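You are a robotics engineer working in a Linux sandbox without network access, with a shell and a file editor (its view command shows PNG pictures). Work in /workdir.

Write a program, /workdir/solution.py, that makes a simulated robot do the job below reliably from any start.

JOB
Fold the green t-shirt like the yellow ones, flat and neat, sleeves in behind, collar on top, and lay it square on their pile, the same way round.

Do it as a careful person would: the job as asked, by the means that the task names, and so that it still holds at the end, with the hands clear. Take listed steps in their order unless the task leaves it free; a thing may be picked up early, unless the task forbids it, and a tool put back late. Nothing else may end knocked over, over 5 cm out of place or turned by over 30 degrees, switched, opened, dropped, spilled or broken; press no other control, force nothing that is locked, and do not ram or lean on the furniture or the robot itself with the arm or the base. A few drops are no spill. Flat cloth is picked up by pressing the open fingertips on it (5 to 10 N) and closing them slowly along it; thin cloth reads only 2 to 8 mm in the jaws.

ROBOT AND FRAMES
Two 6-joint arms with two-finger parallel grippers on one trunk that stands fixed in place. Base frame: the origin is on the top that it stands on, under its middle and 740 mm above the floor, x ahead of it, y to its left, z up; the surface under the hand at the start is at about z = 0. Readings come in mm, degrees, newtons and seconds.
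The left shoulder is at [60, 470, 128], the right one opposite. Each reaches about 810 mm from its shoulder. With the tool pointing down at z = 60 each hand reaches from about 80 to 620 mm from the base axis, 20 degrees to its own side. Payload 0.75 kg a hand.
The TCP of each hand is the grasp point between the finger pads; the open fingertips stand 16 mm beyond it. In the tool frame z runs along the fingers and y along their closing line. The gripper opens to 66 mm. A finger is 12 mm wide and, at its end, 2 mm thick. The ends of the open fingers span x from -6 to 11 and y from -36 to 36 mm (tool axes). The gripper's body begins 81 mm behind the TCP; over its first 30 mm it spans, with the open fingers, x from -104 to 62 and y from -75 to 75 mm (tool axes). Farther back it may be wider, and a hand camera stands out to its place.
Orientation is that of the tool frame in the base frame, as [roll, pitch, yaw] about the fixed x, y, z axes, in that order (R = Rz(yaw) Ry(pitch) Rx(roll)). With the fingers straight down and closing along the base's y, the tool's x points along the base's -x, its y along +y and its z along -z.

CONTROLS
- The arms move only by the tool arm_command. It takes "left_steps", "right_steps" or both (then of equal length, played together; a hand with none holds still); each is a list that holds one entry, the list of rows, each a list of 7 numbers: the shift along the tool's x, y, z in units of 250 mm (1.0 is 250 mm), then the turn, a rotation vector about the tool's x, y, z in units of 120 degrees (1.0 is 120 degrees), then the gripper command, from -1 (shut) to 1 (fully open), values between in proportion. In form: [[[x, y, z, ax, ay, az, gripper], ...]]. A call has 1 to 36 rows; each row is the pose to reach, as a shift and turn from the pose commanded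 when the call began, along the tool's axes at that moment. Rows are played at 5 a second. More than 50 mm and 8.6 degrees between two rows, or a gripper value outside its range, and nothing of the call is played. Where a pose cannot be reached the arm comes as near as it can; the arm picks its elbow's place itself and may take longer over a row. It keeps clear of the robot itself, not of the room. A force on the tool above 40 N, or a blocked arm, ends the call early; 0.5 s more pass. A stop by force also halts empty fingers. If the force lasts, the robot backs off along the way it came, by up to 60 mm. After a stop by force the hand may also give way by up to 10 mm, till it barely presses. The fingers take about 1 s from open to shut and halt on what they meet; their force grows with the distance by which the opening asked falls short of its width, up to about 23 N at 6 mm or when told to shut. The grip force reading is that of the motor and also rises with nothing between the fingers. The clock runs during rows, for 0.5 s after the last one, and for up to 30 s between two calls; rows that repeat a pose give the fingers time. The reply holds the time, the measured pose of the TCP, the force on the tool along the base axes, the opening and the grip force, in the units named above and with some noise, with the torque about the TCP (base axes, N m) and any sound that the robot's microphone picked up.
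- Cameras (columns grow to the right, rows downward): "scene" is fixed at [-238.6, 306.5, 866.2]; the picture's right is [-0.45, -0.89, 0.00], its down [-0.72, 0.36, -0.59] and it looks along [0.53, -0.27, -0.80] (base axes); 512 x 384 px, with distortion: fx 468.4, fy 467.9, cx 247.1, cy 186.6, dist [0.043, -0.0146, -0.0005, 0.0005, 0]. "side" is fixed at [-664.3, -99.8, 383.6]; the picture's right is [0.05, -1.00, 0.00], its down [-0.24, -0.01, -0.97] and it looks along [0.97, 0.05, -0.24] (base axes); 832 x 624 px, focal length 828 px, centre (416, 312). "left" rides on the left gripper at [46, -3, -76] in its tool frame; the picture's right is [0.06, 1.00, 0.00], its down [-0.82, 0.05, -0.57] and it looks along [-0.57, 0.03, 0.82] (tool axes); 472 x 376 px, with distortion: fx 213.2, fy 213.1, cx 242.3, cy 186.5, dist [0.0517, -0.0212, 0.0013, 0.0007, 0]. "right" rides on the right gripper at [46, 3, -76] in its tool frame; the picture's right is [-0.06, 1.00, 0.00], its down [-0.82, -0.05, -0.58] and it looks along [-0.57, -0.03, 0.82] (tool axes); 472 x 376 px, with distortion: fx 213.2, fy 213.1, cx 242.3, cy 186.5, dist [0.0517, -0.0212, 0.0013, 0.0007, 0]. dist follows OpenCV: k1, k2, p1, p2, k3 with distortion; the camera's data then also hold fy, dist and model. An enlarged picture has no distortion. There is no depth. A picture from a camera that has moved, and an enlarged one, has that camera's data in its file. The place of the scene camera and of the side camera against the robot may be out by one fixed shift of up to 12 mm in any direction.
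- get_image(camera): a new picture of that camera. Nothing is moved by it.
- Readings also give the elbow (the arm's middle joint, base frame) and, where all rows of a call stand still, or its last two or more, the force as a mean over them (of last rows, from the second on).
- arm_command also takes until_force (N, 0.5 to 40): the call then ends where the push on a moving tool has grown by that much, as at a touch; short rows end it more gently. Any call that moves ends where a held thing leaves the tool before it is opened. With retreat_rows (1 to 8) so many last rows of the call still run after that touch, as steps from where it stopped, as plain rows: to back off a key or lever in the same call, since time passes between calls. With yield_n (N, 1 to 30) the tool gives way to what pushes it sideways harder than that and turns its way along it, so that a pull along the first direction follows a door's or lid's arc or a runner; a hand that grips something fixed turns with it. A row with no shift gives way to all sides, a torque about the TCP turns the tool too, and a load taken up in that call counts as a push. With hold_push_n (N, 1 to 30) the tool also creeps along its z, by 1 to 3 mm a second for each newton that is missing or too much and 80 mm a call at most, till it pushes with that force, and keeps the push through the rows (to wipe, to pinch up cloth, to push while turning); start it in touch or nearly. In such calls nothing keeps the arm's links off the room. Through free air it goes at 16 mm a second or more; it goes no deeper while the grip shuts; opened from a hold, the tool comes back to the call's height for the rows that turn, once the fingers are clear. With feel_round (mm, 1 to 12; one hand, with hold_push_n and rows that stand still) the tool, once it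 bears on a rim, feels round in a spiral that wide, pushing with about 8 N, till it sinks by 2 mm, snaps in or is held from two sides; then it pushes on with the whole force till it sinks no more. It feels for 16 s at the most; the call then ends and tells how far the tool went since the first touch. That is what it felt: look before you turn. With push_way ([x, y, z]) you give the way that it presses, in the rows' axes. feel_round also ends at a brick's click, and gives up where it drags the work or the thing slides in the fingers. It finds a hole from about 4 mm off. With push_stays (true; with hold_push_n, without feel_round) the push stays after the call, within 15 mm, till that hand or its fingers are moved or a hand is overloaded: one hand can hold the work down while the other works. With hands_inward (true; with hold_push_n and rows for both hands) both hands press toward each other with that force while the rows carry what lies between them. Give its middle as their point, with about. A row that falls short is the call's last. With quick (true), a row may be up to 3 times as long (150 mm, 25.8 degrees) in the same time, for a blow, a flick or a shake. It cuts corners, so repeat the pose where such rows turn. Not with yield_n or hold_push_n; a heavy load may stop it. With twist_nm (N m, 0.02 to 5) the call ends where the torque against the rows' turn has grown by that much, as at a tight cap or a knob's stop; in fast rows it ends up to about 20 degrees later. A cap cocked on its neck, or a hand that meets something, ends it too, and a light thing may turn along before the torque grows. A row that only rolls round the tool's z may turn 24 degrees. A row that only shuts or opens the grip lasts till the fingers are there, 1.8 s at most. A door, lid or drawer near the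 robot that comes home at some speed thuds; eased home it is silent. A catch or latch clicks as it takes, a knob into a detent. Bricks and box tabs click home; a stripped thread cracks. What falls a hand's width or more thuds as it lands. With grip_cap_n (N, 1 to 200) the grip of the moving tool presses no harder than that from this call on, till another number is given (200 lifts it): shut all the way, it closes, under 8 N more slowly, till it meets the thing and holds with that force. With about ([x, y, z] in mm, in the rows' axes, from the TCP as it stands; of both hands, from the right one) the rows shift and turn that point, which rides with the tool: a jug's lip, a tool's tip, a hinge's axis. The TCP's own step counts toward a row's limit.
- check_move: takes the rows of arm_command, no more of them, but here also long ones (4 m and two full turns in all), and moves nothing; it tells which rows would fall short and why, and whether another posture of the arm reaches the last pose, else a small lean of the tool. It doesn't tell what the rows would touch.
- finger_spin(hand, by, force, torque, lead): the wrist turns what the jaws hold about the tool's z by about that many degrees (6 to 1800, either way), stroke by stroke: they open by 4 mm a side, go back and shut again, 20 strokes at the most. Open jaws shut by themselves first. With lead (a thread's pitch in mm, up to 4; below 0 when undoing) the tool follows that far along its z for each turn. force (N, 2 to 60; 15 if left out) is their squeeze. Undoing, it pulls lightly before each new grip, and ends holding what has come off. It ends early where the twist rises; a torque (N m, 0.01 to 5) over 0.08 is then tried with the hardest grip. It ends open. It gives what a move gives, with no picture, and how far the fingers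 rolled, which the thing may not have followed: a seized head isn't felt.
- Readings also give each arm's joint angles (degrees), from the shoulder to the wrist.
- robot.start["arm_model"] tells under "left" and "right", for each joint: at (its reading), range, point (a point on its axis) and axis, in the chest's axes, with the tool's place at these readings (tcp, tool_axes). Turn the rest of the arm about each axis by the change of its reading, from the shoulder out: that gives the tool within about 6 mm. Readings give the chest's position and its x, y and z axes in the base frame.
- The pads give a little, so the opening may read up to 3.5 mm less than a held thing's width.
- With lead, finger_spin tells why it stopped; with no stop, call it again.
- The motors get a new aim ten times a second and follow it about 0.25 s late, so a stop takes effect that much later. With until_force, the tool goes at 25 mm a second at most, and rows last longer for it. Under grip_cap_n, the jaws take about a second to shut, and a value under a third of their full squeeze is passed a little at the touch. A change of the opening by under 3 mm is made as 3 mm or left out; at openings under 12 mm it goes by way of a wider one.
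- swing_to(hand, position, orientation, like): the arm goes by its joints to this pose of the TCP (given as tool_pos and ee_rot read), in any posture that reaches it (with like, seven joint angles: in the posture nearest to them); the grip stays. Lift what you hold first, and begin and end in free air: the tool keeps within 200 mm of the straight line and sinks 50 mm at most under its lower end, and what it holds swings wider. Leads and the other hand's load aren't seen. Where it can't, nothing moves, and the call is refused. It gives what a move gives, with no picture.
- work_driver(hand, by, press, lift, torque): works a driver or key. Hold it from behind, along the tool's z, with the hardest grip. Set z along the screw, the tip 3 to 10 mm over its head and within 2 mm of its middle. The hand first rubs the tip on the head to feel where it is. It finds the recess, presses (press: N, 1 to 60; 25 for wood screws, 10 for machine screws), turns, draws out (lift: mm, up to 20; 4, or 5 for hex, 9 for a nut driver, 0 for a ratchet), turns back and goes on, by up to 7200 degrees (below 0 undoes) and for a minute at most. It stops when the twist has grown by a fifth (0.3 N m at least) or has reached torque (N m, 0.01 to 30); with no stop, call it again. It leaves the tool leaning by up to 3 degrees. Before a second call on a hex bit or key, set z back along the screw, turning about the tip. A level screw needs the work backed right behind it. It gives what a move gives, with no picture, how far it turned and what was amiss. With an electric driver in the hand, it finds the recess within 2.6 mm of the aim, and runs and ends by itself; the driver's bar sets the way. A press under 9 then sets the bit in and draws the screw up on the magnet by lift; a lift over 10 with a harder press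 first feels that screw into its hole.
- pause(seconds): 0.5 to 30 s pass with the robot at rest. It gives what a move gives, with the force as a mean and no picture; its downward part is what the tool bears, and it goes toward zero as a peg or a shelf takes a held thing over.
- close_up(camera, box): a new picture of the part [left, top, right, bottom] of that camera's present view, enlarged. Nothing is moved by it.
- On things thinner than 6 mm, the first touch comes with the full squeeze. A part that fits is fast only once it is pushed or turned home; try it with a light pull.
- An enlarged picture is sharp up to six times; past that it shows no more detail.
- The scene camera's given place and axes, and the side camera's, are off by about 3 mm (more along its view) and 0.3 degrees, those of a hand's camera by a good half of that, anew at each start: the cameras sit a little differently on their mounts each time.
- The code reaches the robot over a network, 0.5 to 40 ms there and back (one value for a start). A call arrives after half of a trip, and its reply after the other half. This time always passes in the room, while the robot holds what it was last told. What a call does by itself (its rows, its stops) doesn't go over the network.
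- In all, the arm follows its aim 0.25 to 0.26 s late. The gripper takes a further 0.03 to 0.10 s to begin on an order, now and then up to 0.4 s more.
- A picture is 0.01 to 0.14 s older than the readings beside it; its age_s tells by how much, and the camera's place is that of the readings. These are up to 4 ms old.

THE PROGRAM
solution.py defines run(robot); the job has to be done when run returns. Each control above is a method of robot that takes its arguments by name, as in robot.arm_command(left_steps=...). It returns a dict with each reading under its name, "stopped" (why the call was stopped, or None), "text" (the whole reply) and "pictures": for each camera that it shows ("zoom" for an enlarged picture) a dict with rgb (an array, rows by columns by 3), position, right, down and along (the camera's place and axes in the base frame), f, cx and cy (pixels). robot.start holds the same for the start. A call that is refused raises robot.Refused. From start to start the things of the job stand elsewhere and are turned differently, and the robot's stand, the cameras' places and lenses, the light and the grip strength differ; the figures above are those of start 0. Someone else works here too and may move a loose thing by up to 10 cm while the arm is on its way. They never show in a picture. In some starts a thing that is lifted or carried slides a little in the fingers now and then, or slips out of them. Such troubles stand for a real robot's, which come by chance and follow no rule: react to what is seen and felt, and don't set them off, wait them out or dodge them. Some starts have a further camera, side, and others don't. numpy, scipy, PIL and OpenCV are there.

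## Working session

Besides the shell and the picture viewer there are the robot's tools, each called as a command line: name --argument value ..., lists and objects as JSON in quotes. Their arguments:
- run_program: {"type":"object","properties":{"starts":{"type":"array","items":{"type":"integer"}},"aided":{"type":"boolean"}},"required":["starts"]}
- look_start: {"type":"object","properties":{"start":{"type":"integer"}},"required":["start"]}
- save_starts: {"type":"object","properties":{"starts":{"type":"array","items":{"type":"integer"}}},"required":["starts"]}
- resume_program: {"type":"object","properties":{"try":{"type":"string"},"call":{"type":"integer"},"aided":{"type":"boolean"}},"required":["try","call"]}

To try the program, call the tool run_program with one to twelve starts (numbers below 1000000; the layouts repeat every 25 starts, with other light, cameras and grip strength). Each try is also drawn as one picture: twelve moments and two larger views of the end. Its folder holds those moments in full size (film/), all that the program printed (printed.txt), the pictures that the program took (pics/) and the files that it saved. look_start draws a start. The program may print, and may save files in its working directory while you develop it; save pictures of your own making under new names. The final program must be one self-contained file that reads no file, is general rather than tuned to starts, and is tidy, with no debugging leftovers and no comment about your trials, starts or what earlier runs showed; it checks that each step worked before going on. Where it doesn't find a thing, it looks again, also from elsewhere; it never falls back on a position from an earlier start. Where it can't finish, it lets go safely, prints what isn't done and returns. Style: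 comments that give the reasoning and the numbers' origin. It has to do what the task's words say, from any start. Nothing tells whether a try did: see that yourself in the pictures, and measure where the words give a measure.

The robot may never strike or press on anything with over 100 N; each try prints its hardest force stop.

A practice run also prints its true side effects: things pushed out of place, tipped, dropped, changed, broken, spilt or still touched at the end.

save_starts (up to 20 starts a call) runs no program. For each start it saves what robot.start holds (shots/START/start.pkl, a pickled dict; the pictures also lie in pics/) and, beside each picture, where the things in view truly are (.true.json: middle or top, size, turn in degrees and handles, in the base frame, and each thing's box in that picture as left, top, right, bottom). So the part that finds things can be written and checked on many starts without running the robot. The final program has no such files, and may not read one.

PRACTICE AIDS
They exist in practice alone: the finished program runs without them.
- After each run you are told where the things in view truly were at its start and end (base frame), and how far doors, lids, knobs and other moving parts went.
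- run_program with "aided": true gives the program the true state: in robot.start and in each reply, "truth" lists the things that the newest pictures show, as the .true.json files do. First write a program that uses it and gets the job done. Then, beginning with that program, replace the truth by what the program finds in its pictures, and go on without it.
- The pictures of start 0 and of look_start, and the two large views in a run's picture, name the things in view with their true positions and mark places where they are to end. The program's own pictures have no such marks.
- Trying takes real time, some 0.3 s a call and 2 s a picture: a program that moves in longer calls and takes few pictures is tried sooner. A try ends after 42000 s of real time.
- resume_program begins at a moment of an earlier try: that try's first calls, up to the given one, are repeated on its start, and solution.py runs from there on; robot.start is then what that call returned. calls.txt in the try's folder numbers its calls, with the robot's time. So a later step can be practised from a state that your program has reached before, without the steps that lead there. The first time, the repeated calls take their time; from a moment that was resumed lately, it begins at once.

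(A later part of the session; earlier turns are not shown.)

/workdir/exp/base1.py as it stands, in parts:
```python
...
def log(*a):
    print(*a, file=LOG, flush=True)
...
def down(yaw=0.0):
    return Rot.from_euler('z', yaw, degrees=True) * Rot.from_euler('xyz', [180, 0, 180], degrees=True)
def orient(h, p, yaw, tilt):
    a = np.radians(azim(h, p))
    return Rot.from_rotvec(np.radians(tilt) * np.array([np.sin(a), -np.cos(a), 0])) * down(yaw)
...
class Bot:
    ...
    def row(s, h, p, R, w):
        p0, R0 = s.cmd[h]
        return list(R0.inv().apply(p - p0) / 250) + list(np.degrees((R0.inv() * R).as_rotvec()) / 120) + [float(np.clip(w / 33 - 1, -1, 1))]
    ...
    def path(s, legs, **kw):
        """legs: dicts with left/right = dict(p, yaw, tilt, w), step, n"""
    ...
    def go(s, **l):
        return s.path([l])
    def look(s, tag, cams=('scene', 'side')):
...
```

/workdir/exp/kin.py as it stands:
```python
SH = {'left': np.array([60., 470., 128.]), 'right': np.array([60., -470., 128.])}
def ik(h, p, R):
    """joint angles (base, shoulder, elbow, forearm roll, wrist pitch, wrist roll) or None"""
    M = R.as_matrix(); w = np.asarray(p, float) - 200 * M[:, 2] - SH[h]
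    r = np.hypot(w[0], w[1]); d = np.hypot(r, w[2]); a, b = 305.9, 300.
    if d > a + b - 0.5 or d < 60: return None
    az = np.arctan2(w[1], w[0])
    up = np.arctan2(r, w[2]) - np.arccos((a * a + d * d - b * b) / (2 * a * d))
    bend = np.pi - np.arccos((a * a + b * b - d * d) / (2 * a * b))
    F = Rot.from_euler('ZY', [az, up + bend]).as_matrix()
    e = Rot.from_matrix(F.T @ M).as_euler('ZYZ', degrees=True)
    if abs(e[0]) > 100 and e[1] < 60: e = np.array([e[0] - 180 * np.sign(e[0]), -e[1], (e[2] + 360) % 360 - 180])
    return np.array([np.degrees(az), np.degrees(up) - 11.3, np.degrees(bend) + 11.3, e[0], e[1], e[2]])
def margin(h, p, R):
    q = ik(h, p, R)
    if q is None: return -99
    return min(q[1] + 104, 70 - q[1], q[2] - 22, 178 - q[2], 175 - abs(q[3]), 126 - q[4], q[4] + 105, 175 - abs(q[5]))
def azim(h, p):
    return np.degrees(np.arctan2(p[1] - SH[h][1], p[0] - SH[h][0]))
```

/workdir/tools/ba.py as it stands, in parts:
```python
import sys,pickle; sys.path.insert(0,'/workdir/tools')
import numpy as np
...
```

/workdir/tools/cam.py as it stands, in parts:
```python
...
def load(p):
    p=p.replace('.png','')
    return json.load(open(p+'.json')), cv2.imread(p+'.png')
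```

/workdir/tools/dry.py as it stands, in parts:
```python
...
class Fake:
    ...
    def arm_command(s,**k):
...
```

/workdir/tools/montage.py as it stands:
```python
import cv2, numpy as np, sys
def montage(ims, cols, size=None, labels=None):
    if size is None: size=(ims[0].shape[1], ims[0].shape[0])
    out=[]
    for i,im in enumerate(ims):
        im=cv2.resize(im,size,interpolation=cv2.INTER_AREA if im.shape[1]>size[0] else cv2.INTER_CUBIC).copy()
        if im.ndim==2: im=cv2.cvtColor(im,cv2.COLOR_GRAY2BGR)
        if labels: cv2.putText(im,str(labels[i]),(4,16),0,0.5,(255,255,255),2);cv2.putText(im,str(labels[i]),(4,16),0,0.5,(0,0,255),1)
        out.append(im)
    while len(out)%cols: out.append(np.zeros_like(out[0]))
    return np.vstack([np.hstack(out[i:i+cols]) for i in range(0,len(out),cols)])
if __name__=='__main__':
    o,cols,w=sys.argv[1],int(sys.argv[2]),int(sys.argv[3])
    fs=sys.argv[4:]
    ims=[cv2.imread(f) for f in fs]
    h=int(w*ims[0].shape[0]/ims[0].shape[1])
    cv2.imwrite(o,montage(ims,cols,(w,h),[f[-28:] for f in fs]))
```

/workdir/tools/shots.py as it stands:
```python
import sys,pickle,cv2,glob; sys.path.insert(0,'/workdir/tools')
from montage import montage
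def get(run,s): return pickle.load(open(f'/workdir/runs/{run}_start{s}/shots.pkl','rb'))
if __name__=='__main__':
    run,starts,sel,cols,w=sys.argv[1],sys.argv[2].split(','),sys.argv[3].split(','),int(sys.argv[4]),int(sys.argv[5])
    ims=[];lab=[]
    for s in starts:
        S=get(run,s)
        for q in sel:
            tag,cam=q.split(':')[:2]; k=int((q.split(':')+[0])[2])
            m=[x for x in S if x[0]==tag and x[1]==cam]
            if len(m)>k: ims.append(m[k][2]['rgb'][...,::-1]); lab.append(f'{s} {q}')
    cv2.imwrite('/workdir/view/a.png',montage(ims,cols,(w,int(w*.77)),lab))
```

View /workdir/view/a.png

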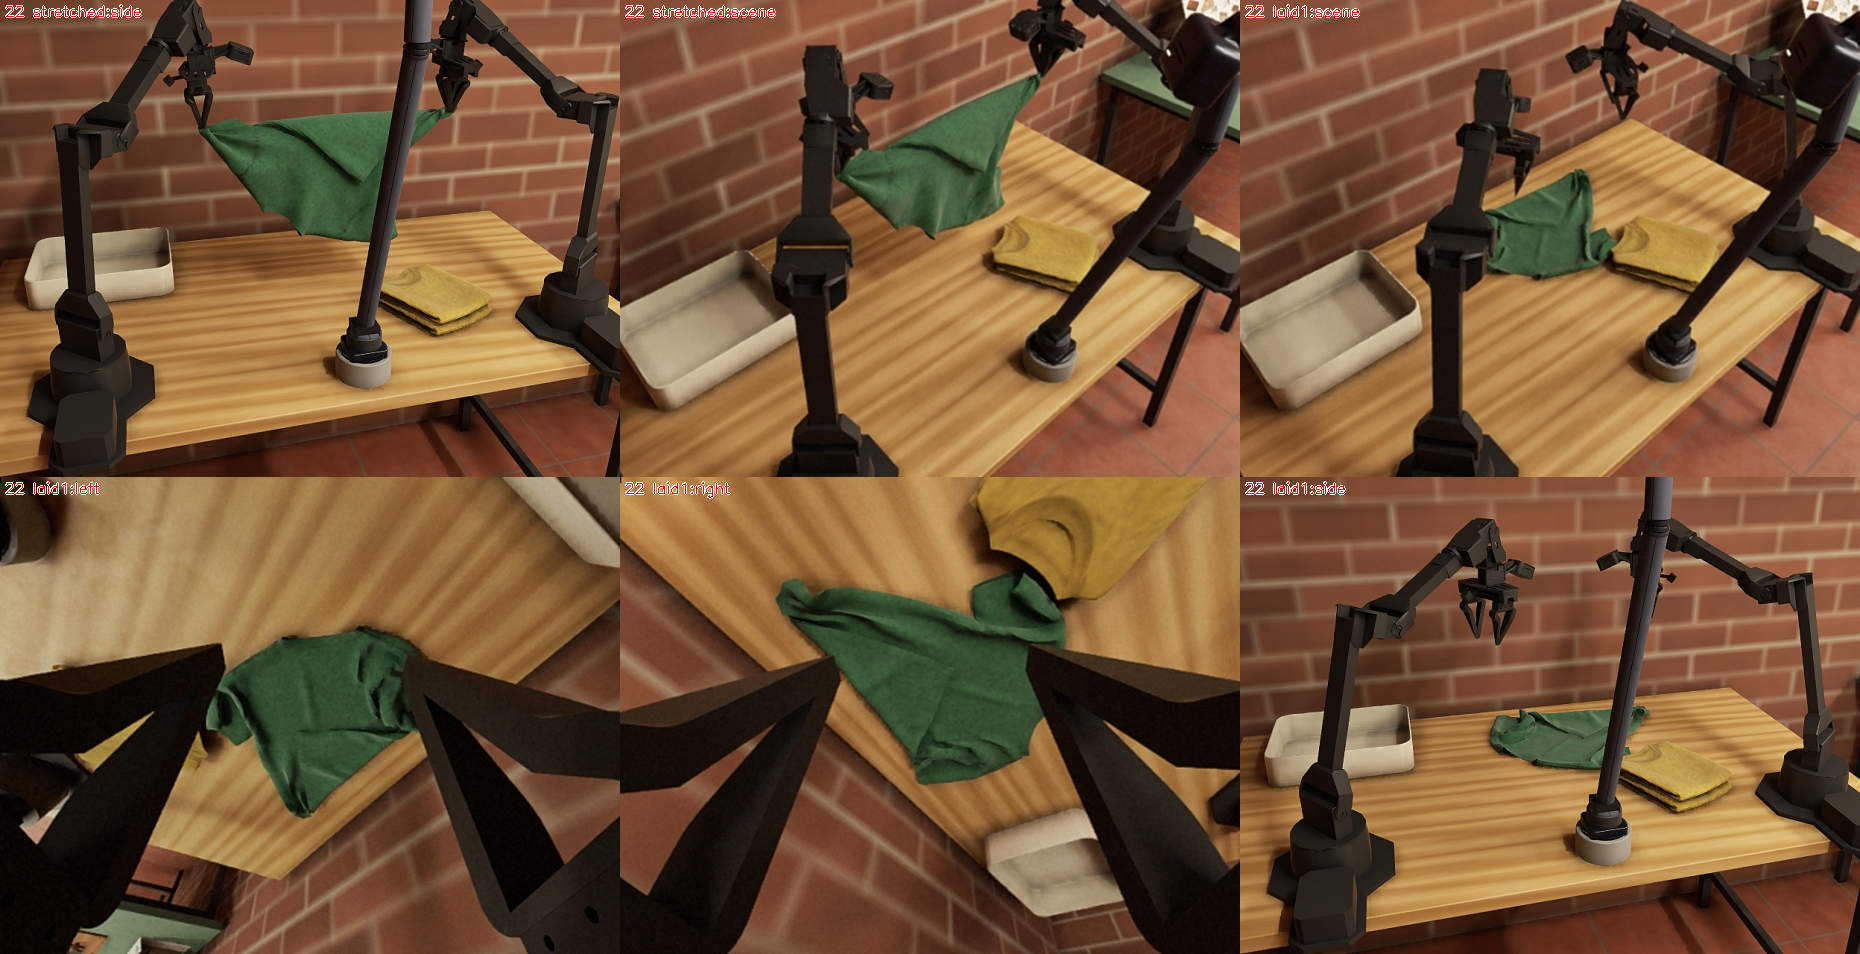

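```bash
cd /workdir; python3 - <<'E'
import re,glob
for f in sorted(glob.glob('runs/006_start*/log.txt')):
    L=open(f).read().split('\n'); print(f[14:-8],L[0])
    for i,l in enumerate(L):
        if l.startswith('LOOK closed'):
            j=i-1
            while not L[j].startswith('t='): j-=1
            k=j-1
            while not L[k].startswith('t='): k-=1
            print('   ',L[j][:30])
            for m in range(j+1,i):
                pre=[x for x in L[k+1:j] if x[:6]==L[m][:6]]
                nxt=[x for x in L[i+1:i+6] if x[:6]==L[m][:6]]
                g=lambda x:re.sub(r'.*cmd \[.* (\S+)\] at \[.*, (\S+)\] F \[.*, (\S+)\] w (\S+ \S+) tilt (\d+).*',r'zc \1 z \2 Fz \3 w \4 t\5',x)
                print('        ',g(pre[0]) if pre else '','|',g(L[m]),'|',g(nxt[0]) if nxt else '')
E
head -c 1500 runs/006_start22/calls.txt
```

```text
12 12 ('direct', 66, 8, 3)
    t=9.9 rows 3 dt 3.3 real 284 
         zc 8. z 21.0 Fz 23.9 w 65.9 0.1 t0 | zc 8. z 21.0 Fz 23.7 w 10.4 29.8 t0 | zc 600. z 593.7 Fz -7.5 w 9.7 27.3 t100
    t=21.1 rows 3 dt 1.8 real 70 
         zc 8. z 84.1 Fz 3.5 w 65.9 0.1 t0 | zc 8. z 81.8 Fz 3.2 w 0.0 24.0 t0 | zc 400. z 468.1 Fz -9.7 w 0.0 24.7 t28
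14 14 ('hem', 44, 11, 2)
    t=8.6 rows 2 dt 2.0 real 230 
         zc 11. z 21.5 Fz 38.0 w 43.7 0.3 t0 | zc 11. z 21.9 Fz 37.0 w 9.4 25.2 t0 | zc 600. z 593.3 Fz -7.0 w 6.1 20.8 t100
    t=23.3 rows 2 dt 2.4 real 93 
         zc 11. z 87.2 Fz 1.2 w 47.6 0.1 t90 | zc 11. z 82.6 Fz 1.3 w 3.2 28.2 t90 | zc 400. z 82.6 Fz -0.4 w 3.2 27.3 t72
15 15 ('direct', 44, 8, 3)
    t=12.8 rows 3 dt 6.7 real 423 
         zc 8. z 16.7 Fz 16.1 w 43.9 0.1 t0 | zc 8. z 17.1 Fz 16.5 w 4.8 5.1 t0 | zc 600. z 593.1 Fz -7.1 w 3.2 32.8 t100
    t=30.1 rows 3 dt 6.5 real 243 
         zc 8. z 13.2 Fz 13.9 w 44.2 0.0 t2 | zc 8. z 13.5 Fz 5.8 w 5.1 5.6 t2 | zc 400. z 391.1 Fz -6.2 w 4.8 5.5 t8
18 18 ('sleeve', 30, 8, 2)
    t=9.2 rows 2 dt 1.8 real 138 
         zc 23. z 22.7 Fz 7.2 w 29.4 0.6 t0 | zc 23. z 26.7 Fz -0.2 w 2.3 33.0 t0 | zc 600. z 596.6 Fz -7.5 w 2.3 33.1 t100
    t=22.8 rows 2 dt 1.7 real 46 
         zc 8. z 89.2 Fz 0.8 w 36.3 0.0 t90 | zc 8. z 88.4 Fz 1.0 w 1.9 32.6 t90 | zc 400. z 87.2 Fz 0.9 w 1.9 32.9 t76
19 19 ('direct', 66, 5, 5)
    t=9.2 rows 5 dt 2.4 real 213 
         zc 5. z 18.5 Fz 28.6 w 64.9 0.0 t0 | zc 5. z 18.3 Fz 24.5 w 11.7 27.1 t0 | zc 600. z 595.3 Fz -8.0 w 10.7 24.1 t100
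    t=29.6 rows 5 dt 8.4 real 307 
         zc 5. z 74.0 Fz 3.0 w 66.0 0.0 t90 | zc 5. z 72.6 Fz 1.5 w 4.1 6.1 t90 | zc 400. z 97.1 Fz 1.4 w 4.1 6.5 t38
21 21 ('hem', 66, 8, 3)
    t=9.6 rows 3 dt 3.3 real 275 
         zc 8. z 19.2 Fz 24.8 w 65.3 0.1 t0 | zc 8. z 19.0 Fz 23.7 w 10.9 31.1 t0 | zc 600. z 593.3 Fz -8.8 w 9.9 28.1 t100
    t=23.6 rows 3 dt 2.0 real 78 
         zc 8. z 88.9 Fz 0.9 w 65.9 0.1 t90 | zc 8. z 85.4 Fz 0.2 w 1.6 33.2 t90 | zc 400. z 87.5 Fz -0.2 w 1.6 33.3 t40
22 22 ('sleeve', 66, 11, 2)
    t=13.8 rows 2 dt 6.6 real 442 
         zc 11. z 19.7 Fz 20.9 w 66.0 0.0 t0 | zc 11. z 16.2 Fz 11.0 w 4.9 5.2 t0 | zc 600. z 598.1 Fz -6.8 w 2.9 29.0 t100
    t=27.6 rows 2 dt 2.7 real 99 
         zc 11. z 18.9 Fz 12.5 w 65.8 0.0 t0 | zc 11. z 19.8 Fz 6.4 w 4.2 29.6 t0 | zc 400. z 387.6 Fz -3.6 w 4.2 29.0 t6
    t=57.8 rows 2 dt 6.6 real 135 
         zc 11. z 28.7 Fz 14.7 w 65.0 0.0 t24 | zc 11. z 13.7 Fz 6.2 w 0.0 23.3 t24 | zc 480. z 482.7 Fz -11.5 w 0.0 22.7 t32
         zc 11. z 18.9 Fz 10.0 w 65.8 0.1 t0 | zc 11. z 18.8 Fz 11.2 w 6.5 5.7 t0 | zc 480. z 479.7 Fz -12.1 w 6.0 4.6 t28
23 23 ('direct', 44, 5, 2)
    t=8.8 rows 2 dt 1.8 real 148 
         zc 5. z 16.8 Fz 22.1 w 43.6 0.1 t0 | zc 5. z 17.2 Fz 21.1 w 7.3 27.7 t0 | zc 600. z 597.8 Fz -7.6 w 5.8 22.1 t100
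    t=22.9 rows 2 dt 1.8 real 65 
         zc 5. z 67.7 Fz 3.2 w 44.4 0.1 t90 | zc 5. z 69.3 Fz 1.1 w 0.0 23.1 t90 | zc 400. z 343.8 Fz 1.5 w 0.0 23.7 t44
25 0 ('sleeve', 66, 8, 1)
    t=8.7 rows 1 dt 2.1 real 184 
         zc 8. z 20.4 Fz 27.8 w 65.4 0.1 t0 | zc 8. z 20.3 Fz 23.8 w 11.3 33.2 t0 | zc 600. z 597.3 Fz -5.0 w 10.5 31.2 t100
    t=20.0 rows 1 dt 1.6 real 75 
         zc 8. z 83.8 Fz 3.2 w 66.0 0.0 t10 | zc 8. z 81.7 Fz 3.1 w 0.0 25.6 t10 | zc 400. z 464.9 Fz -6.7 w 0.0 25.9 t50
5 5 ('hem', 44, 8, 3)
    t=13.3 rows 3 dt 6.5 real 302 
         zc 8. z 18.9 Fz 25.2 w 43.8 1.5 t0 | zc 8. z 18.3 Fz 19.2 w 6.7 10.9 t0 | zc 600. z 595.5 Fz -7.3 w 4.6 4.1 t100
    t=26.8 rows 3 dt 1.7 real 62 
         zc 8. z 64.0 Fz 4.8 w 43.8 0.1 t90 | zc 8. z 63.3 Fz 3.3 w 0.0 25.5 t90 | zc 400. z 389.6 Fz -0.8 w 0.0 25.7 t18
8 8 ('sleeve', 44, 8, 1)
    t=8.9 rows 1 dt 1.7 real 168 
         zc 8. z 20.4 Fz 29.1 w 44.2 0.2 t0 | zc 8. z 20.4 Fz 26.0 w 8.3 22.9 t0 | zc 600. z 597.0 Fz -7.1 w 5.5 27.9 t100
    t=22.5 rows 1 dt 1.3 real 48 
         zc 8. z 85.1 Fz 1.3 w 47.1 0.0 t90 | zc 8. z 86.4 Fz 0.8 w 2.1 28.0 t90 | zc 400. z 86.4 Fz 1.7 w 2.1 28.2 t64
9 9 ('hem', 30, 8, 2)
    t=7.3 rows 2 dt 1.4 real 104 
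         zc 20. z 19.7 Fz 5.2 w 29.2 0.3 t0 | zc 20. z 22.8 Fz 0.5 w 1.8 25.4 t0 | zc 600. z 599.3 Fz -8.2 w 1.5 25.6 t100
    t=18.0 rows 2 dt 1.4 real 22 
         zc 8. z 84.9 Fz 2.5 w 30.0 0.1 t0 | zc 8. z 82.9 Fz 1.7 w 0.0 19.7 t0 | zc 400. z 472.3 Fz -5.4 w 0.0 19.8 t74
1 5.0 s arm_command
2 7.2 s arm_command
3 7.2 s get_image
4 13.8 s arm_command
5 13.8 s get_image
6 19.6 s arm_command
7 19.6 s get_image
8 19.6 s get_image
9 19.6 s get_image
10 22.4 s arm_command
11 22.4 s get_image
12 22.4 s get_image
13 22.5 s get_image
14 24.9 s arm_command
15 24.9 s get_image
16 27.6 s arm_command
17 27.6 s get_image
18 30.8 s arm_command
19 31.6 s arm_command
20 32.3 s arm_command
21 33.0 s arm_command
22 33.8 s arm_command
23 34.5 s arm_command
24 35.2 s arm_command
25 36.0 s arm_command
26 36.8 s arm_command
27 36.9 s get_image
28 36.9 s get_image
29 36.9 s get_image
30 37.0 s get_image
31 41.1 s arm_command
32 43.6 s arm_command
33 45.6 s arm_command
34 45.6 s get_image
35 45.6 s get_image
36 45.7 s get_image
37 45.7 s get_image
38 49.2 s arm_command
39 51.2 s arm_command
40 51.2 s get_image
41 51.3 s get_image
42 57.8 s arm_command
43 57.9 s get_image
44 57.9 s get_image
45 62.6 s arm_command
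46 63.3 s arm_command
47 64.1 s arm_command
48 64.8 s arm_command
49 64.8 s get_image
50 64.9 s get_image
51 64.9 s get_image
52 65.0 s get_image
53 69.8 s arm_command
54 71.7 s arm_command
55 73.7 s arm_command
56 73.8 s get_image
57 73.8 s get_image
58 73.8 s get_image
59 73.9 s get_image
```

```bash
cd /workdir; cat > /tmp/run7.py <<'E'

def run(robot):
    b = Bot(robot)
    log(json.dumps(robot.start['arm_model'])[:3000])
    log(robot.start['text'])
    def chk(**T):
        a = {h + '_steps': [[b.row(h, np.array(p, float), R, 66) for p, R in P]] for h, P in T.items()}
        t = time.time()
        try:
            r = robot.check_move(**a)
        except robot.Refused as e:
            log('REFUSED', e); return
        log('CHK', {h: [np.round(p).tolist() for p, R in P] for h, P in T.items()}, '%.1f' % (time.time() - t), r.get('time'), list(r.keys())[:6]); log('   ', r['text'][:900])
    chk(left=[((300, 100, 200), down(-50))])
    chk(left=[((300, 100, 200), down(-50)), ((900, 100, 200), down(-50)), ((300, 150, 200), down(-50))])
    chk(left=[((x, 0, 200), down(-80)) for x in range(200, -60, -20)])
    chk(left=[((x, -160, 260), orient('left', (x, -160, 260), -90, 60)) for x in range(200, -80, -20)])
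    chk(left=[((300, y, 100), down(-50)) for y in range(200, 0, -20)], right=[((300, -y, 100), down(50)) for y in range(200, 0, -20)])
    chk(left=[((300, y, 100), down(0)) for y in range(200, 0, -20)], right=[((300, -y, 100), down(0)) for y in range(200, 0, -20)])
    chk(left=[((300, y, 100), down(-90)) for y in range(200, 0, -20)], right=[((300, -y, 100), down(90)) for y in range(200, 0, -20)])
    chk(left=[((300, 200, z), down(-50)) for z in range(60, -60, -20)])
    for w in (66, 30, 0):
        b.go(left=dict(p=[300, 250, 380], yaw=-45, w=w), right=dict(p=[380, -250, 420], yaw=35, tilt=45, w=w))
        b.look('w%d' % w, ('left', 'right', 'side', 'scene'))
    log(b.last['text'])
    for kw in (dict(hold_push_n=6), ):
        b.go(right=dict(p=[400, -330, 22], yaw=20, w=36))
        r = robot.arm_command(right_steps=[[[0, 0, 0, 0, 0, 0, 36 / 33 - 1]] * 5], **kw); log(r['text'])
        r = robot.arm_command(right_steps=[[[0, 0, 0, 0, 0, 0, -1]]], **kw); log(r['text'])
        r = robot.arm_command(right_steps=[[[0, 0, -.1, 0, 0, 0, -1], [0, 0, -.2, 0, 0, 0, -1]]]); log(r['text'])
        r = robot.arm_command(right_steps=[[[0, 0, 0, 0, 0, 0, 1]]]); log(r['text'])
        r = robot.arm_command(right_steps=[[[0, 0, 0, 0, 0, 0, -1]]], grip_cap_n=20); log(r['text'])
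        r = robot.arm_command(right_steps=[[[0, 0, 0, 0, 0, 0, 1]]]); log(r['text'])
        r = robot.arm_command(right_steps=[[[0, 0, 0, 0, 0, 0, -1]]], grip_cap_n=200); log(r['text'])
E
cat exp/base1.py exp/kin.py /tmp/run7.py > solution.py
```

```text
(no output)
```

run_program --starts '[0]'

```text
start 0: the program ran to its end; ended at 19 s after 31 calls; force stops 0; side effects: none; picture: runs/007_start0/film.png
truly, at the start (base frame, mm): green t-shirt middle [41.0, 243.0, 22.0], its own corners (two of the hem, then the upper outer ends) [[71.0, 196.0, 3.0], [35.0, 246.0, 2.0], [98.0, 284.0, 1.0], [-67.0, 184.0, 2.0]], the middle of its top edge [0.0, 284.0, 2.0], 22% lying open; shallow washing basket middle [400.0, 520.0, 35.0], turned -90.0 degrees; folded yellow t-shirt middle [108.0, -197.0, 31.0], turned -91.0 degrees; folded yellow t-shirt middle [106.0, -195.0, 10.0], turned -94.0 degrees
truly, at the end (base frame, mm): green t-shirt middle [41.0, 243.0, 22.0], its own corners (two of the hem, then the upper outer ends) [[71.0, 196.0, 3.0], [35.0, 246.0, 2.0], [98.0, 284.0, 1.0], [-67.0, 184.0, 2.0]], the middle of its top edge [0.0, 284.0, 2.0], 22% lying open; folded yellow t-shirt middle [108.0, -197.0, 31.0], turned -91.0 degrees; folded yellow t-shirt middle [106.0, -195.0, 10.0], turned -94.0 degrees
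```

```bash
cd /workdir; cut -c1-1500 runs/007_start0/log.txt; python3 tools/shots.py 007 0 w66:left,w30:left,w0:left,w66:right,w0:right,w0:side 3 620
```

```text
{"left": {"at": [35.38, -16.04, 0.0, 83.64, 0.07, 112.81, 35.39], "range": [[-175.0, 175.0], [-104.0, 70.0], [0.0, 0.0], [2.0, 178.0], [-175.0, 175.0], [-105.0, 126.0], [-175.0, 175.0]], "point": [[60.0, 470.0, -48.0], [60.0, 470.0, 0.0], [60.0, 470.0, 0.0], [39.1, 484.9, 304.8], [189.8, 377.8, 381.0], [265.2, 324.3, 419.2], [264.5, 324.6, 314.4]], "axis": [[0.0, 0.0, -1.0], [0.579, 0.8153, 0.0], [0.0, 0.0, 0.0], [0.579, 0.8153, 0.0], [-0.7538, 0.5353, -0.3812], [0.5793, 0.8151, -0.0011], [0.0064, -0.0032, 1.0]], "slides": [false, false, false, false, false, false, false], "tcp": [264.0, 324.9, 219.4], "tool_axes": [[-1.0, -0.0005, 0.0056], [-0.0005, 1.0, 0.0032], [-0.0056, 0.0032, -1.0]]}, "right": {"at": [0.03, -3.92, 0.0, 99.04, 0.1, 85.49, 0.12], "range": [[-175.0, 175.0], [-104.0, 70.0], [0.0, 0.0], [2.0, 178.0], [-175.0, 175.0], [-105.0, 126.0], [-175.0, 175.0]], "point": [[60.0, -470.0, -48.0], [60.0, -470.0, 0.0], [60.0, -470.0, 0.0], [98.9, -470.0, 303.4], [298.1, -469.9, 285.6], [397.7, -469.8, 276.7], [396.6, -469.7, 171.9]], "axis": [[0.0, 0.0, 1.0], [-0.0005, 1.0, 0.0], [0.0, 0.0, 0.0], [-0.0005, 1.0, 0.0], [0.996, 0.0005, -0.0891], [-0.0003, 1.0, 0.0017], [-0.0106, 0.0017, -0.9999]], "slides": [false, false, false, false, false, false, false], "tcp": [395.7, -469.5, 76.9], "tool_axes": [[-0.9999, 0.0025, 0.0098], [0.0025, 1.0, 0.0016], [-0.0098, 0.0017, -1.0]]}}
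time: 0.0
left_tool_pos: [264.0, 325.1, 347.3]
left_ee_rot: [179.8, -0.3, 180.0]
left_ft_force: [-0.2, 0.4, -0.4]
left_ft_torque: [0.06, 0.03, 0.01]
left_gripper_width: 66.0
left_grip_force: 0.0
left_joint angles: [35.4, -16.0, 0.0, 83.6, 0.1, 112.8, 35.4]
left_elbow: [38.8, 485.2, 433.1]
right_tool_pos: [395.7, -469.6, 205.0]
right_ee_rot: [179.9, -0.6, 179.9]
right_ft_force: [-0.5, 0.1, -0.6]
right_ft_torque: [-0.05, 0.0, 0.0]
right_gripper_width: 66.0
right_grip_force: 0.1
right_joint angles: [0.0, -3.9, 0.0, 99.0, 0.1, 85.5, 0.1]
right_elbow: [98.9, -470.1, 430.9]
chest position: [-0.1, -0.1, 128.0]
chest axes: [[1.0, 0.0, 0.0], [0.0, 1.0, 0.0], [0.0, 0.0, 1.0]]
CHK {'left': [[300, 100, 200]]} 0.4 None ['stopped', 'text', 'every row is in reach', 'pictures']
    every row is in reach
CHK {'left': [[300, 100, 200], [900, 100, 200], [300, 150, 200]]} 0.6 None ['stopped', 'text', 'left hand would fall short', 'pictures']
    left hand would fall short: row 2, 3 (row 2: the arm is stretched; short by 446.0 mm and 0.0 degrees; another posture of the arm reaches the last pose)
CHK {'left': [[200, 0, 200], [180, 0, 200], [160, 0, 200], [140, 0, 200], [120, 0, 200], [100, 0, 200], [80, 0, 200], [60, 0, 200], [40, 0, 200], [20, 0, 200], [0, 0, 200], [-20, 0, 200], [-40, 0, 200]]} 0.5 None ['stopped', 'text', 'left hand would fall short', 'pictures']
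    left hand would fall short: row 10, 11, 12, 13 (row 10: the arm would meet the robot's body; short by 14.0 mm and 0.0 degrees; no clear posture reaches the last pose from here)
CHK {'left': [[200, -160, 260], [180, -160, 260], [160, -160, 260], [140, -160, 260], [120, -160, 260], [100, -160, 260], [80, -160, 260], [60, -160, 260], [40, -160, 260], [20, -160, 260], [0, -160, 260], [-20, -160, 260], [-40, -160, 260], [-60, -160, 260]]} 0.4 None ['stopped', 'text', 'every row is in reach', 'pictures']
    every row is in reach
CHK {'left': [[300, 200, 100], [300, 180, 100], [300, 160, 100], [300, 140, 100], [300, 120, 100], [300, 100, 100], [300, 80, 100], [300, 60, 100], [300, 40, 100], [300, 20, 100]], 'right': [[300, -200, 100], [300, -180, 100], [300, -160, 100], [300, -140, 100], [300, -120, 100], [300, -100, 100], [300, -80, 100], [300, -60, 100], [300, -40, 100], [300, -20, 100]]} 0.6 None ['stopped', 'text', 'every row is in reach', 'pictures']
    every row is in reach
CHK {'left': [[300, 200, 100], [300, 180, 100], [300, 160, 100], [300, 140, 100], [300, 120, 100], [300, 100, 100], [300, 80, 100], [300, 60, 100], [300, 40, 100], [300, 20, 100]], 'right': [[300, -200, 100], [300, -180, 100], [300, -160, 100], [300, -140, 100], [300, -120, 100], [300, -100, 100], [300, -80, 100], [300, -60, 100], [300, -40, 100], [300, -20, 100]]} 0.7 None ['stopped', 'text', 'left hand would fall short', 'right hand would fall short', 'pictures']
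    left hand would fall short: row 9, 10 (row 9: the arm would meet the other arm; short by 5.0 mm and 0.0 degrees; another posture of the arm reaches the last pose)
right hand would fall short: row 10 (row 10: the arm would meet the other arm; short by 11.0 mm and 0.0 degrees; another posture of the arm reaches the last pose)
CHK {'left': [[300, 200, 100], [300, 180, 100], [300, 160, 100], [300, 140, 100], [300, 120, 100], [300, 100, 100], [300, 80, 100], [300, 60, 100], [300, 40, 100], [300, 20, 100]], 'right': [[300, -200, 100], [300, -180, 100], [300, -160, 100], [300, -140, 100], [300, -120, 100], [300, -100, 100], [300, -80, 100], [300, -60, 100], [300, -40, 100], [300, -20, 100]]} 0.5 None ['stopped', 'text', 'every row is in reach', 'pictures']
    every row is in reach
CHK {'left': [[300, 200, 60], [300, 200, 40], [300, 200, 20], [300, 200, 0], [300, 200, -20], [300, 200, -40]]} 0.5 None ['stopped', 'text', 'every row is in reach', 'pictures']
    every row is in reach
t=2.4 rows 8 dt 2.4 real 6 
    l cmd [300. 250. 380.] at [299.2, 251.3, 380.3] F [-4.8, 5.3, -9.0] w 66.0 0.1 tilt 0 yaw -45
    r cmd [ 380. -250.  420.] at [377.3, -249.8, 414.6] F [-2.0, -1.5, -4.4] w 66.0 0.1 tilt 45 yaw 35
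LOOK w66 None
t=3.8 rows 1 dt 1.4 real 3 
    l cmd [300. 250. 380.] at [299.5, 250.8, 381.6] F [-5.5, 4.5, -7.8] w 30.0 0.1 tilt 0 yaw -45
    r cmd [ 380. -250.  420.] at [376.8, -248.0, 416.1] F [-1.1, -2.6, -4.8] w 30.0 0.1 tilt 45 yaw 35
LOOK w30 None
t=5.1 rows 1 dt 1.3 real 4 
    l cmd [300. 250. 380.] at [299.6, 250.4, 381.4] F [-4.2, 4.5, -8.6] w 0.0 18.5 tilt 0 yaw -45
    r cmd [ 380. -250.  420.] at [376.8, -247.9, 416.6] F [-0.7, -1.5, -3.1] w 0.0 17.6 tilt 45 yaw 35
LOOK w0 None
time: 5.1
left_tool_pos: [299.6, 250.4, 381.4]
left_ee_rot: [179.9, -0.1, 135.3]
left_ft_force: [-4.2, 4.5, -8.6]
left_mean force: [-4.76, 5.06, -7.84]
left_ft_torque: [-0.11, -0.1, -0.04]
left_gripper_width: 0.0
left_grip_force: 18.5
left_joint angles: [42.6, 1.7, 0.0, 57.2, -0.1, 121.2, -2.2]
left_elbow: [110.2, 423.9, 426.1]
right_tool_pos: [376.8, -247.9, 416.6]
right_ee_rot: [-178.5, 44.5, -144.3]
right_ft_force: [-0.7, -1.5, -3.1]
right_mean force: [-1.41, -1.89, -3.45]
right_ft_torque: [-0.14, 0.06, -0.03]
right_gripper_width: 0.0
right_grip_force: 17.6
right_joint angles: [35.8, -15.9, 0.0, 81.0, -1.7, 70.5, 0.6]
right_elbow: [39.9, -485.0, 432.9]
left joints allow a turn about the tool's z of: [170.0, -170.0]
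right joints allow a turn about the tool's z of: [170.0, -170.0]
chest position: [-0.1, -0.1, 128.0]
chest axes: [[1.0, 0.0, 0.0], [0.0, 1.0, 0.0], [0.0, 0.0, 1.0]]
t=7.9 rows 10 dt 2.8 real 8 
    r cmd [ 400. -330.   22.] at [401.1, -329.5, 22.8] F [-4.8, -2.3, 0.5] w 36.3 0.1 tilt 0 yaw 20
time: 9.4
left_tool_pos: [299.4, 249.9, 381.8]
left_ee_rot: [179.9, 0.0, 135.3]
left_ft_force: [-2.9, 3.6, -4.3]
left_mean force: [-3.39, 3.81, -5.37]
left_ft_torque: [-0.08, -0.06, 0.02]
left_gripper_width: 0.0
left_grip_force: 18.0
left_joint angles: [42.6, 1.8, 0.0, 57.0, -0.1, 121.3, -2.2]
left_elbow: [111.0, 423.2, 426.1]
right_tool_pos: [404.3, -328.3, 17.3]
right_ee_rot: [-179.6, 0.6, -159.7]
right_ft_force: [-6.5, -1.8, 17.1]
right_mean force: [-3.61, -1.24, 6.8]
right_ft_torque: [0.02, 0.51, 0.12]
right_gripper_width: 36.3
right_grip_force: 0.5
right_joint angles: [22.6, 15.0, 0.0, 113.3, -0.5, 51.3, 2.6]
right_elbow: [185.1, -417.9, 402.8]
right joints allow a turn about the tool's z of: [170.0, -170.0]
chest position: [-0.1, -0.1, 128.0]
chest axes: [[1.0, 0.0, 0.0002], [0.0, 1.0, -0.0002], [-0.0002, 0.0002, 1.0]]
time: 10.8
left_tool_pos: [299.4, 249.9, 381.8]
left_ee_rot: [179.9, 0.0, 135.2]
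left_ft_force: [-2.6, 3.1, -3.4]
left_ft_torque: [-0.05, -0.09, 0.02]
left_gripper_width: 0.0
left_grip_force: 18.0
left_joint angles: [42.6, 1.8, 0.0, 57.0, -0.1, 121.3, -2.2]
left_elbow: [111.0, 423.2, 426.1]
right_tool_pos: [404.1, -328.4, 16.4]
right_ee_rot: [-179.9, 0.5, -159.9]
right_ft_force: [-1.0, -0.1, 6.9]
right_ft_torque: [-0.03, 0.19, -0.03]
right_gripper_width: 0.0
right_grip_force: 16.4
right_joint angles: [22.4, 15.0, 0.0, 113.3, -0.1, 51.2, 2.4]
right_elbow: [185.0, -417.9, 402.1]
right joints allow a turn about the tool's z of: [170.0, -170.0]
chest position: [-0.1, -0.1, 128.0]
chest axes: [[1.0, 0.0, 0.0001], [0.0, 1.0, 0.0], [-0.0001, 0.0, 1.0]]
time: 11.7
left_tool_pos: [299.5, 249.8, 381.9]
left_ee_rot: [179.9, 0.0, 135.2]
left_ft_force: [-2.5, 3.3, -4.4]
left_ft_torque: [-0.08, -0.07, 0.01]
left_gripper_width: 0.0
left_grip_force: 18.1
left_joint angles: [42.6, 1.8, 0.0, 57.0, -0.1, 121.3, -2.2]
left_elbow: [111.0, 423.2, 426.1]
right_tool_pos: [398.8, -330.4, 48.4]
right_ee_rot: [-179.7, -1.8, -160.0]
right_ft_force: [0.2, -1.2, -3.8]
right_ft_torque: [0.09, -0.1, -0.04]
right_gripper_width: 0.0
right_grip_force: 15.9
right_joint angles: [22.5, 11.8, 0.0, 110.7, -0.2, 59.3, 2.5]
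right_elbow: [171.0, -424.0, 409.1]
right joints allow a turn about the tool's z of: [170.0, -170.0]
chest position: [-0.1, -0.1, 128.0]
chest axes: [[1.0, 0.0, 0.0], [0.0, 1.0, 0.0], [0.0, 0.0, 1.0]]
time: 13.2
left_tool_pos: [299.5, 249.7, 381.9]
left_ee_rot: [179.9, 0.0, 135.2]
left_ft_force: [-2.6, 2.3, -3.5]
left_mean force: [-2.54, 2.84, -3.43]
left_ft_torque: [-0.07, -0.08, -0.01]
left_gripper_width: 0.0
left_grip_force: 18.6
left_joint angles: [42.7, 1.8, 0.0, 56.9, -0.1, 121.3, -2.2]
left_elbow: [111.0, 423.2, 426.1]
right_tool_pos: [399.7, -329.9, 51.2]
right_ee_rot: [-179.5, -1.4, -160.0]
right_ft_force: [3.1, 1.6, -3.5]
right_mean force: [2.29, 0.57, -3.41]
right_ft_torque: [-0.01, 0.15, 0.0]
right_gripper_width: 66.0
right_grip_force: 0.2
right_joint angles: [22.6, 11.5, 0.0, 110.5, -0.5, 59.4, 2.8]
right_elbow: [169.0, -424.0, 410.1]
right joints allow a turn about the tool's z of: [170.0, -170.0]
chest position: [-0.1, -0.1, 128.0]
chest axes: [[1.0, 0.0, 0.0], [0.0, 1.0, 0.0], [0.0, 0.0, 1.0]]
time: 15.6
left_tool_pos: [299.5, 249.6, 381.9]
left_ee_rot: [179.9, 0.0, 135.2]
left_ft_force: [-1.4, 2.0, -1.8]
left_mean force: [-2.17, 2.39, -3.06]
left_ft_torque: [-0.1, -0.03, -0.02]
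left_gripper_width: 0.0
left_grip_force: 18.1
left_joint angles: [42.7, 1.9, 0.0, 56.9, -0.1, 121.3, -2.2]
left_elbow: [111.0, 423.2, 426.1]
right_tool_pos: [399.7, -329.5, 52.1]
right_ee_rot: [-179.6, -1.5, -160.1]
right_ft_force: [-0.2, -0.2, -4.0]
right_mean force: [0.88, 0.48, -3.05]
right_ft_torque: [0.1, -0.11, 0.0]
right_gripper_width: 0.0
right_grip_force: 13.9
right_joint angles: [22.6, 11.5, 0.0, 110.4, -0.3, 59.7, 2.8]
right_elbow: [168.9, -425.1, 409.9]
right joints allow a turn about the tool's z of: [170.0, -170.0]
chest position: [-0.1, -0.1, 128.0]
chest axes: [[1.0, 0.0, 0.0], [0.0, 1.0, 0.0], [0.0, 0.0, 1.0]]
time: 17.1
left_tool_pos: [299.5, 249.5, 381.9]
left_ee_rot: [179.9, 0.0, 135.2]
left_ft_force: [-2.7, 1.2, -2.4]
left_mean force: [-2.22, 2.1, -2.64]
left_ft_torque: [-0.09, -0.02, -0.03]
left_gripper_width: 0.0
left_grip_force: 18.0
left_joint angles: [42.7, 1.9, 0.0, 56.9, -0.1, 121.3, -2.2]
left_elbow: [111.0, 423.2, 426.1]
right_tool_pos: [399.8, -329.1, 52.6]
right_ee_rot: [-179.7, -1.4, -160.1]
right_ft_force: [2.4, 0.5, -2.0]
right_mean force: [0.89, 0.49, -2.66]
right_ft_torque: [-0.1, 0.12, 0.05]
right_gripper_width: 66.0
right_grip_force: 0.0
right_joint angles: [22.6, 11.4, 0.0, 110.3, -0.2, 59.7, 2.8]
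right_elbow: [168.9, -425.1, 409.9]
right joints allow a turn about the tool's z of: [170.0, -170.0]
chest position: [-0.1, -0.1, 128.0]
chest axes: [[1.0, 0.0, 0.0], [0.0, 1.0, 0.0], [0.0, 0.0, 1.0]]
time: 18.7
left_tool_pos: [299.5, 249.5, 381.9]
left_ee_rot: [179.9, -0.1, 135.2]
left_ft_force: [-1.2, 1.3, -2.6]
left_mean force: [-1.91, 2.3, -2.31]
left_ft_torque: [-0.02, -0.04, -0.03]
left_gripper_width: 0.0
left_grip_force: 17.9
left_joint angles: [42.7, 1.9, 0.0, 56.9, -0.2, 121.3, -2.2]
left_elbow: [111.0, 423.2, 426.1]
right_tool_pos: [400.0, -329.3, 52.9]
right_ee_rot: [-179.7, -1.4, -160.1]
right_ft_force: [0.8, -0.9, -3.0]
right_mean force: [0.57, 0.01, -2.63]
right_ft_torque: [0.09, -0.05, 0.01]
right_gripper_width: 0.0
right_grip_force: 16.2
right_joint angles: [22.6, 11.4, 0.0, 110.3, -0.3, 59.8, 2.8]
right_elbow: [168.9, -425.1, 409.9]
right joints allow a turn about the tool's z of: [170.0, -170.0]
chest position: [-0.1, -0.1, 128.0]
chest axes: [[1.0, 0.0, 0.0], [0.0, 1.0, 0.0], [0.0, 0.0, 1.0]]
```

View /workdir/view/a.png

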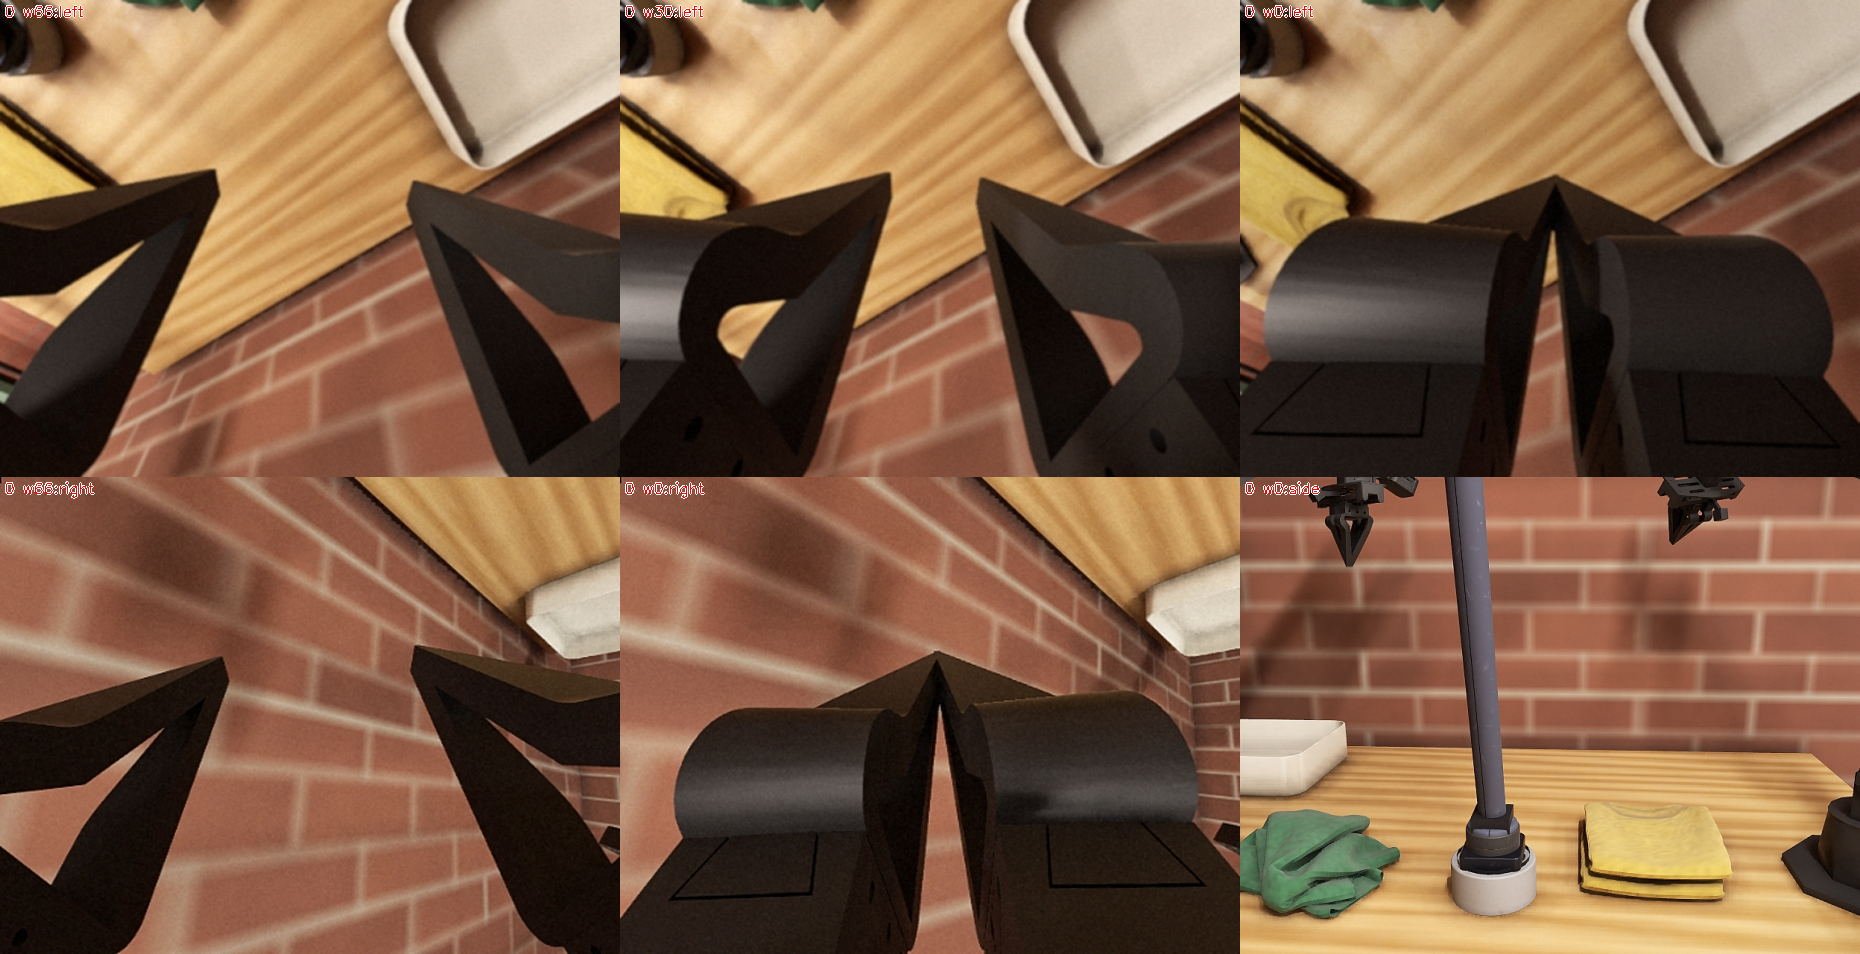

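```bash
cd /workdir
cat > tools/colours.py <<'E'
import sys,pickle,json,glob; sys.path.insert(0,'/workdir/tools')
from cam import *
import matplotlib
E
python3 -c "import matplotlib" 2>&1; python3 - <<'E'
import sys,pickle,json,glob; sys.path.insert(0,'/workdir/tools')
from cam import *
np.set_printoptions(precision=2,suppress=True,linewidth=220)
def truth(s):
    T={}
    for f in glob.glob(f'shots/{s}/pics/*.true.json'):
        d=json.load(open(f)); d=d if isinstance(d,list) else d.get('things',d)
        for t in d: T[t['name'][:5]+str(int(t['centre'][2]>25))]=t
    return T
rng=np.random.default_rng(0)
panel=[]
for s in range(32):
    S=pickle.load(open(f'shots/{s}/start.pkl','rb')); T=truth(s)
    im=np.zeros((240,240,3),np.uint8)
    for c,p in S['pictures'].items():
        rgb=cv2.GaussianBlur(p['rgb'],(0,0),1).astype(float)
        px=rgb.reshape(-1,3)[::3]; px=px[px.max(1)>45]
        a=np.log((px[:,1]+4)/(px[:,0]+4)); b=np.log((px[:,2]+4)/(px[:,1]+4))
        u=np.clip((a+1)*120,0,239).astype(int); v=np.clip((0.5-b)*120,0,239).astype(int)
        im[v,u]=(px/px.max(1,keepdims=True)*255)[:,::-1]
    im[60,::3]=255; im[::3,120]=255
    cv2.putText(im,str(s),(2,12),0,.4,(255,255,255))
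    panel.append(im)
cv2.imwrite('view/a.png',np.vstack([np.hstack(panel[i:i+8]) for i in range(0,32,8)]))
E
```

```text
Traceback (most recent call last):
  File "<string>", line 1, in <module>
    import matplotlib
ModuleNotFoundError: No module named 'matplotlib'
```

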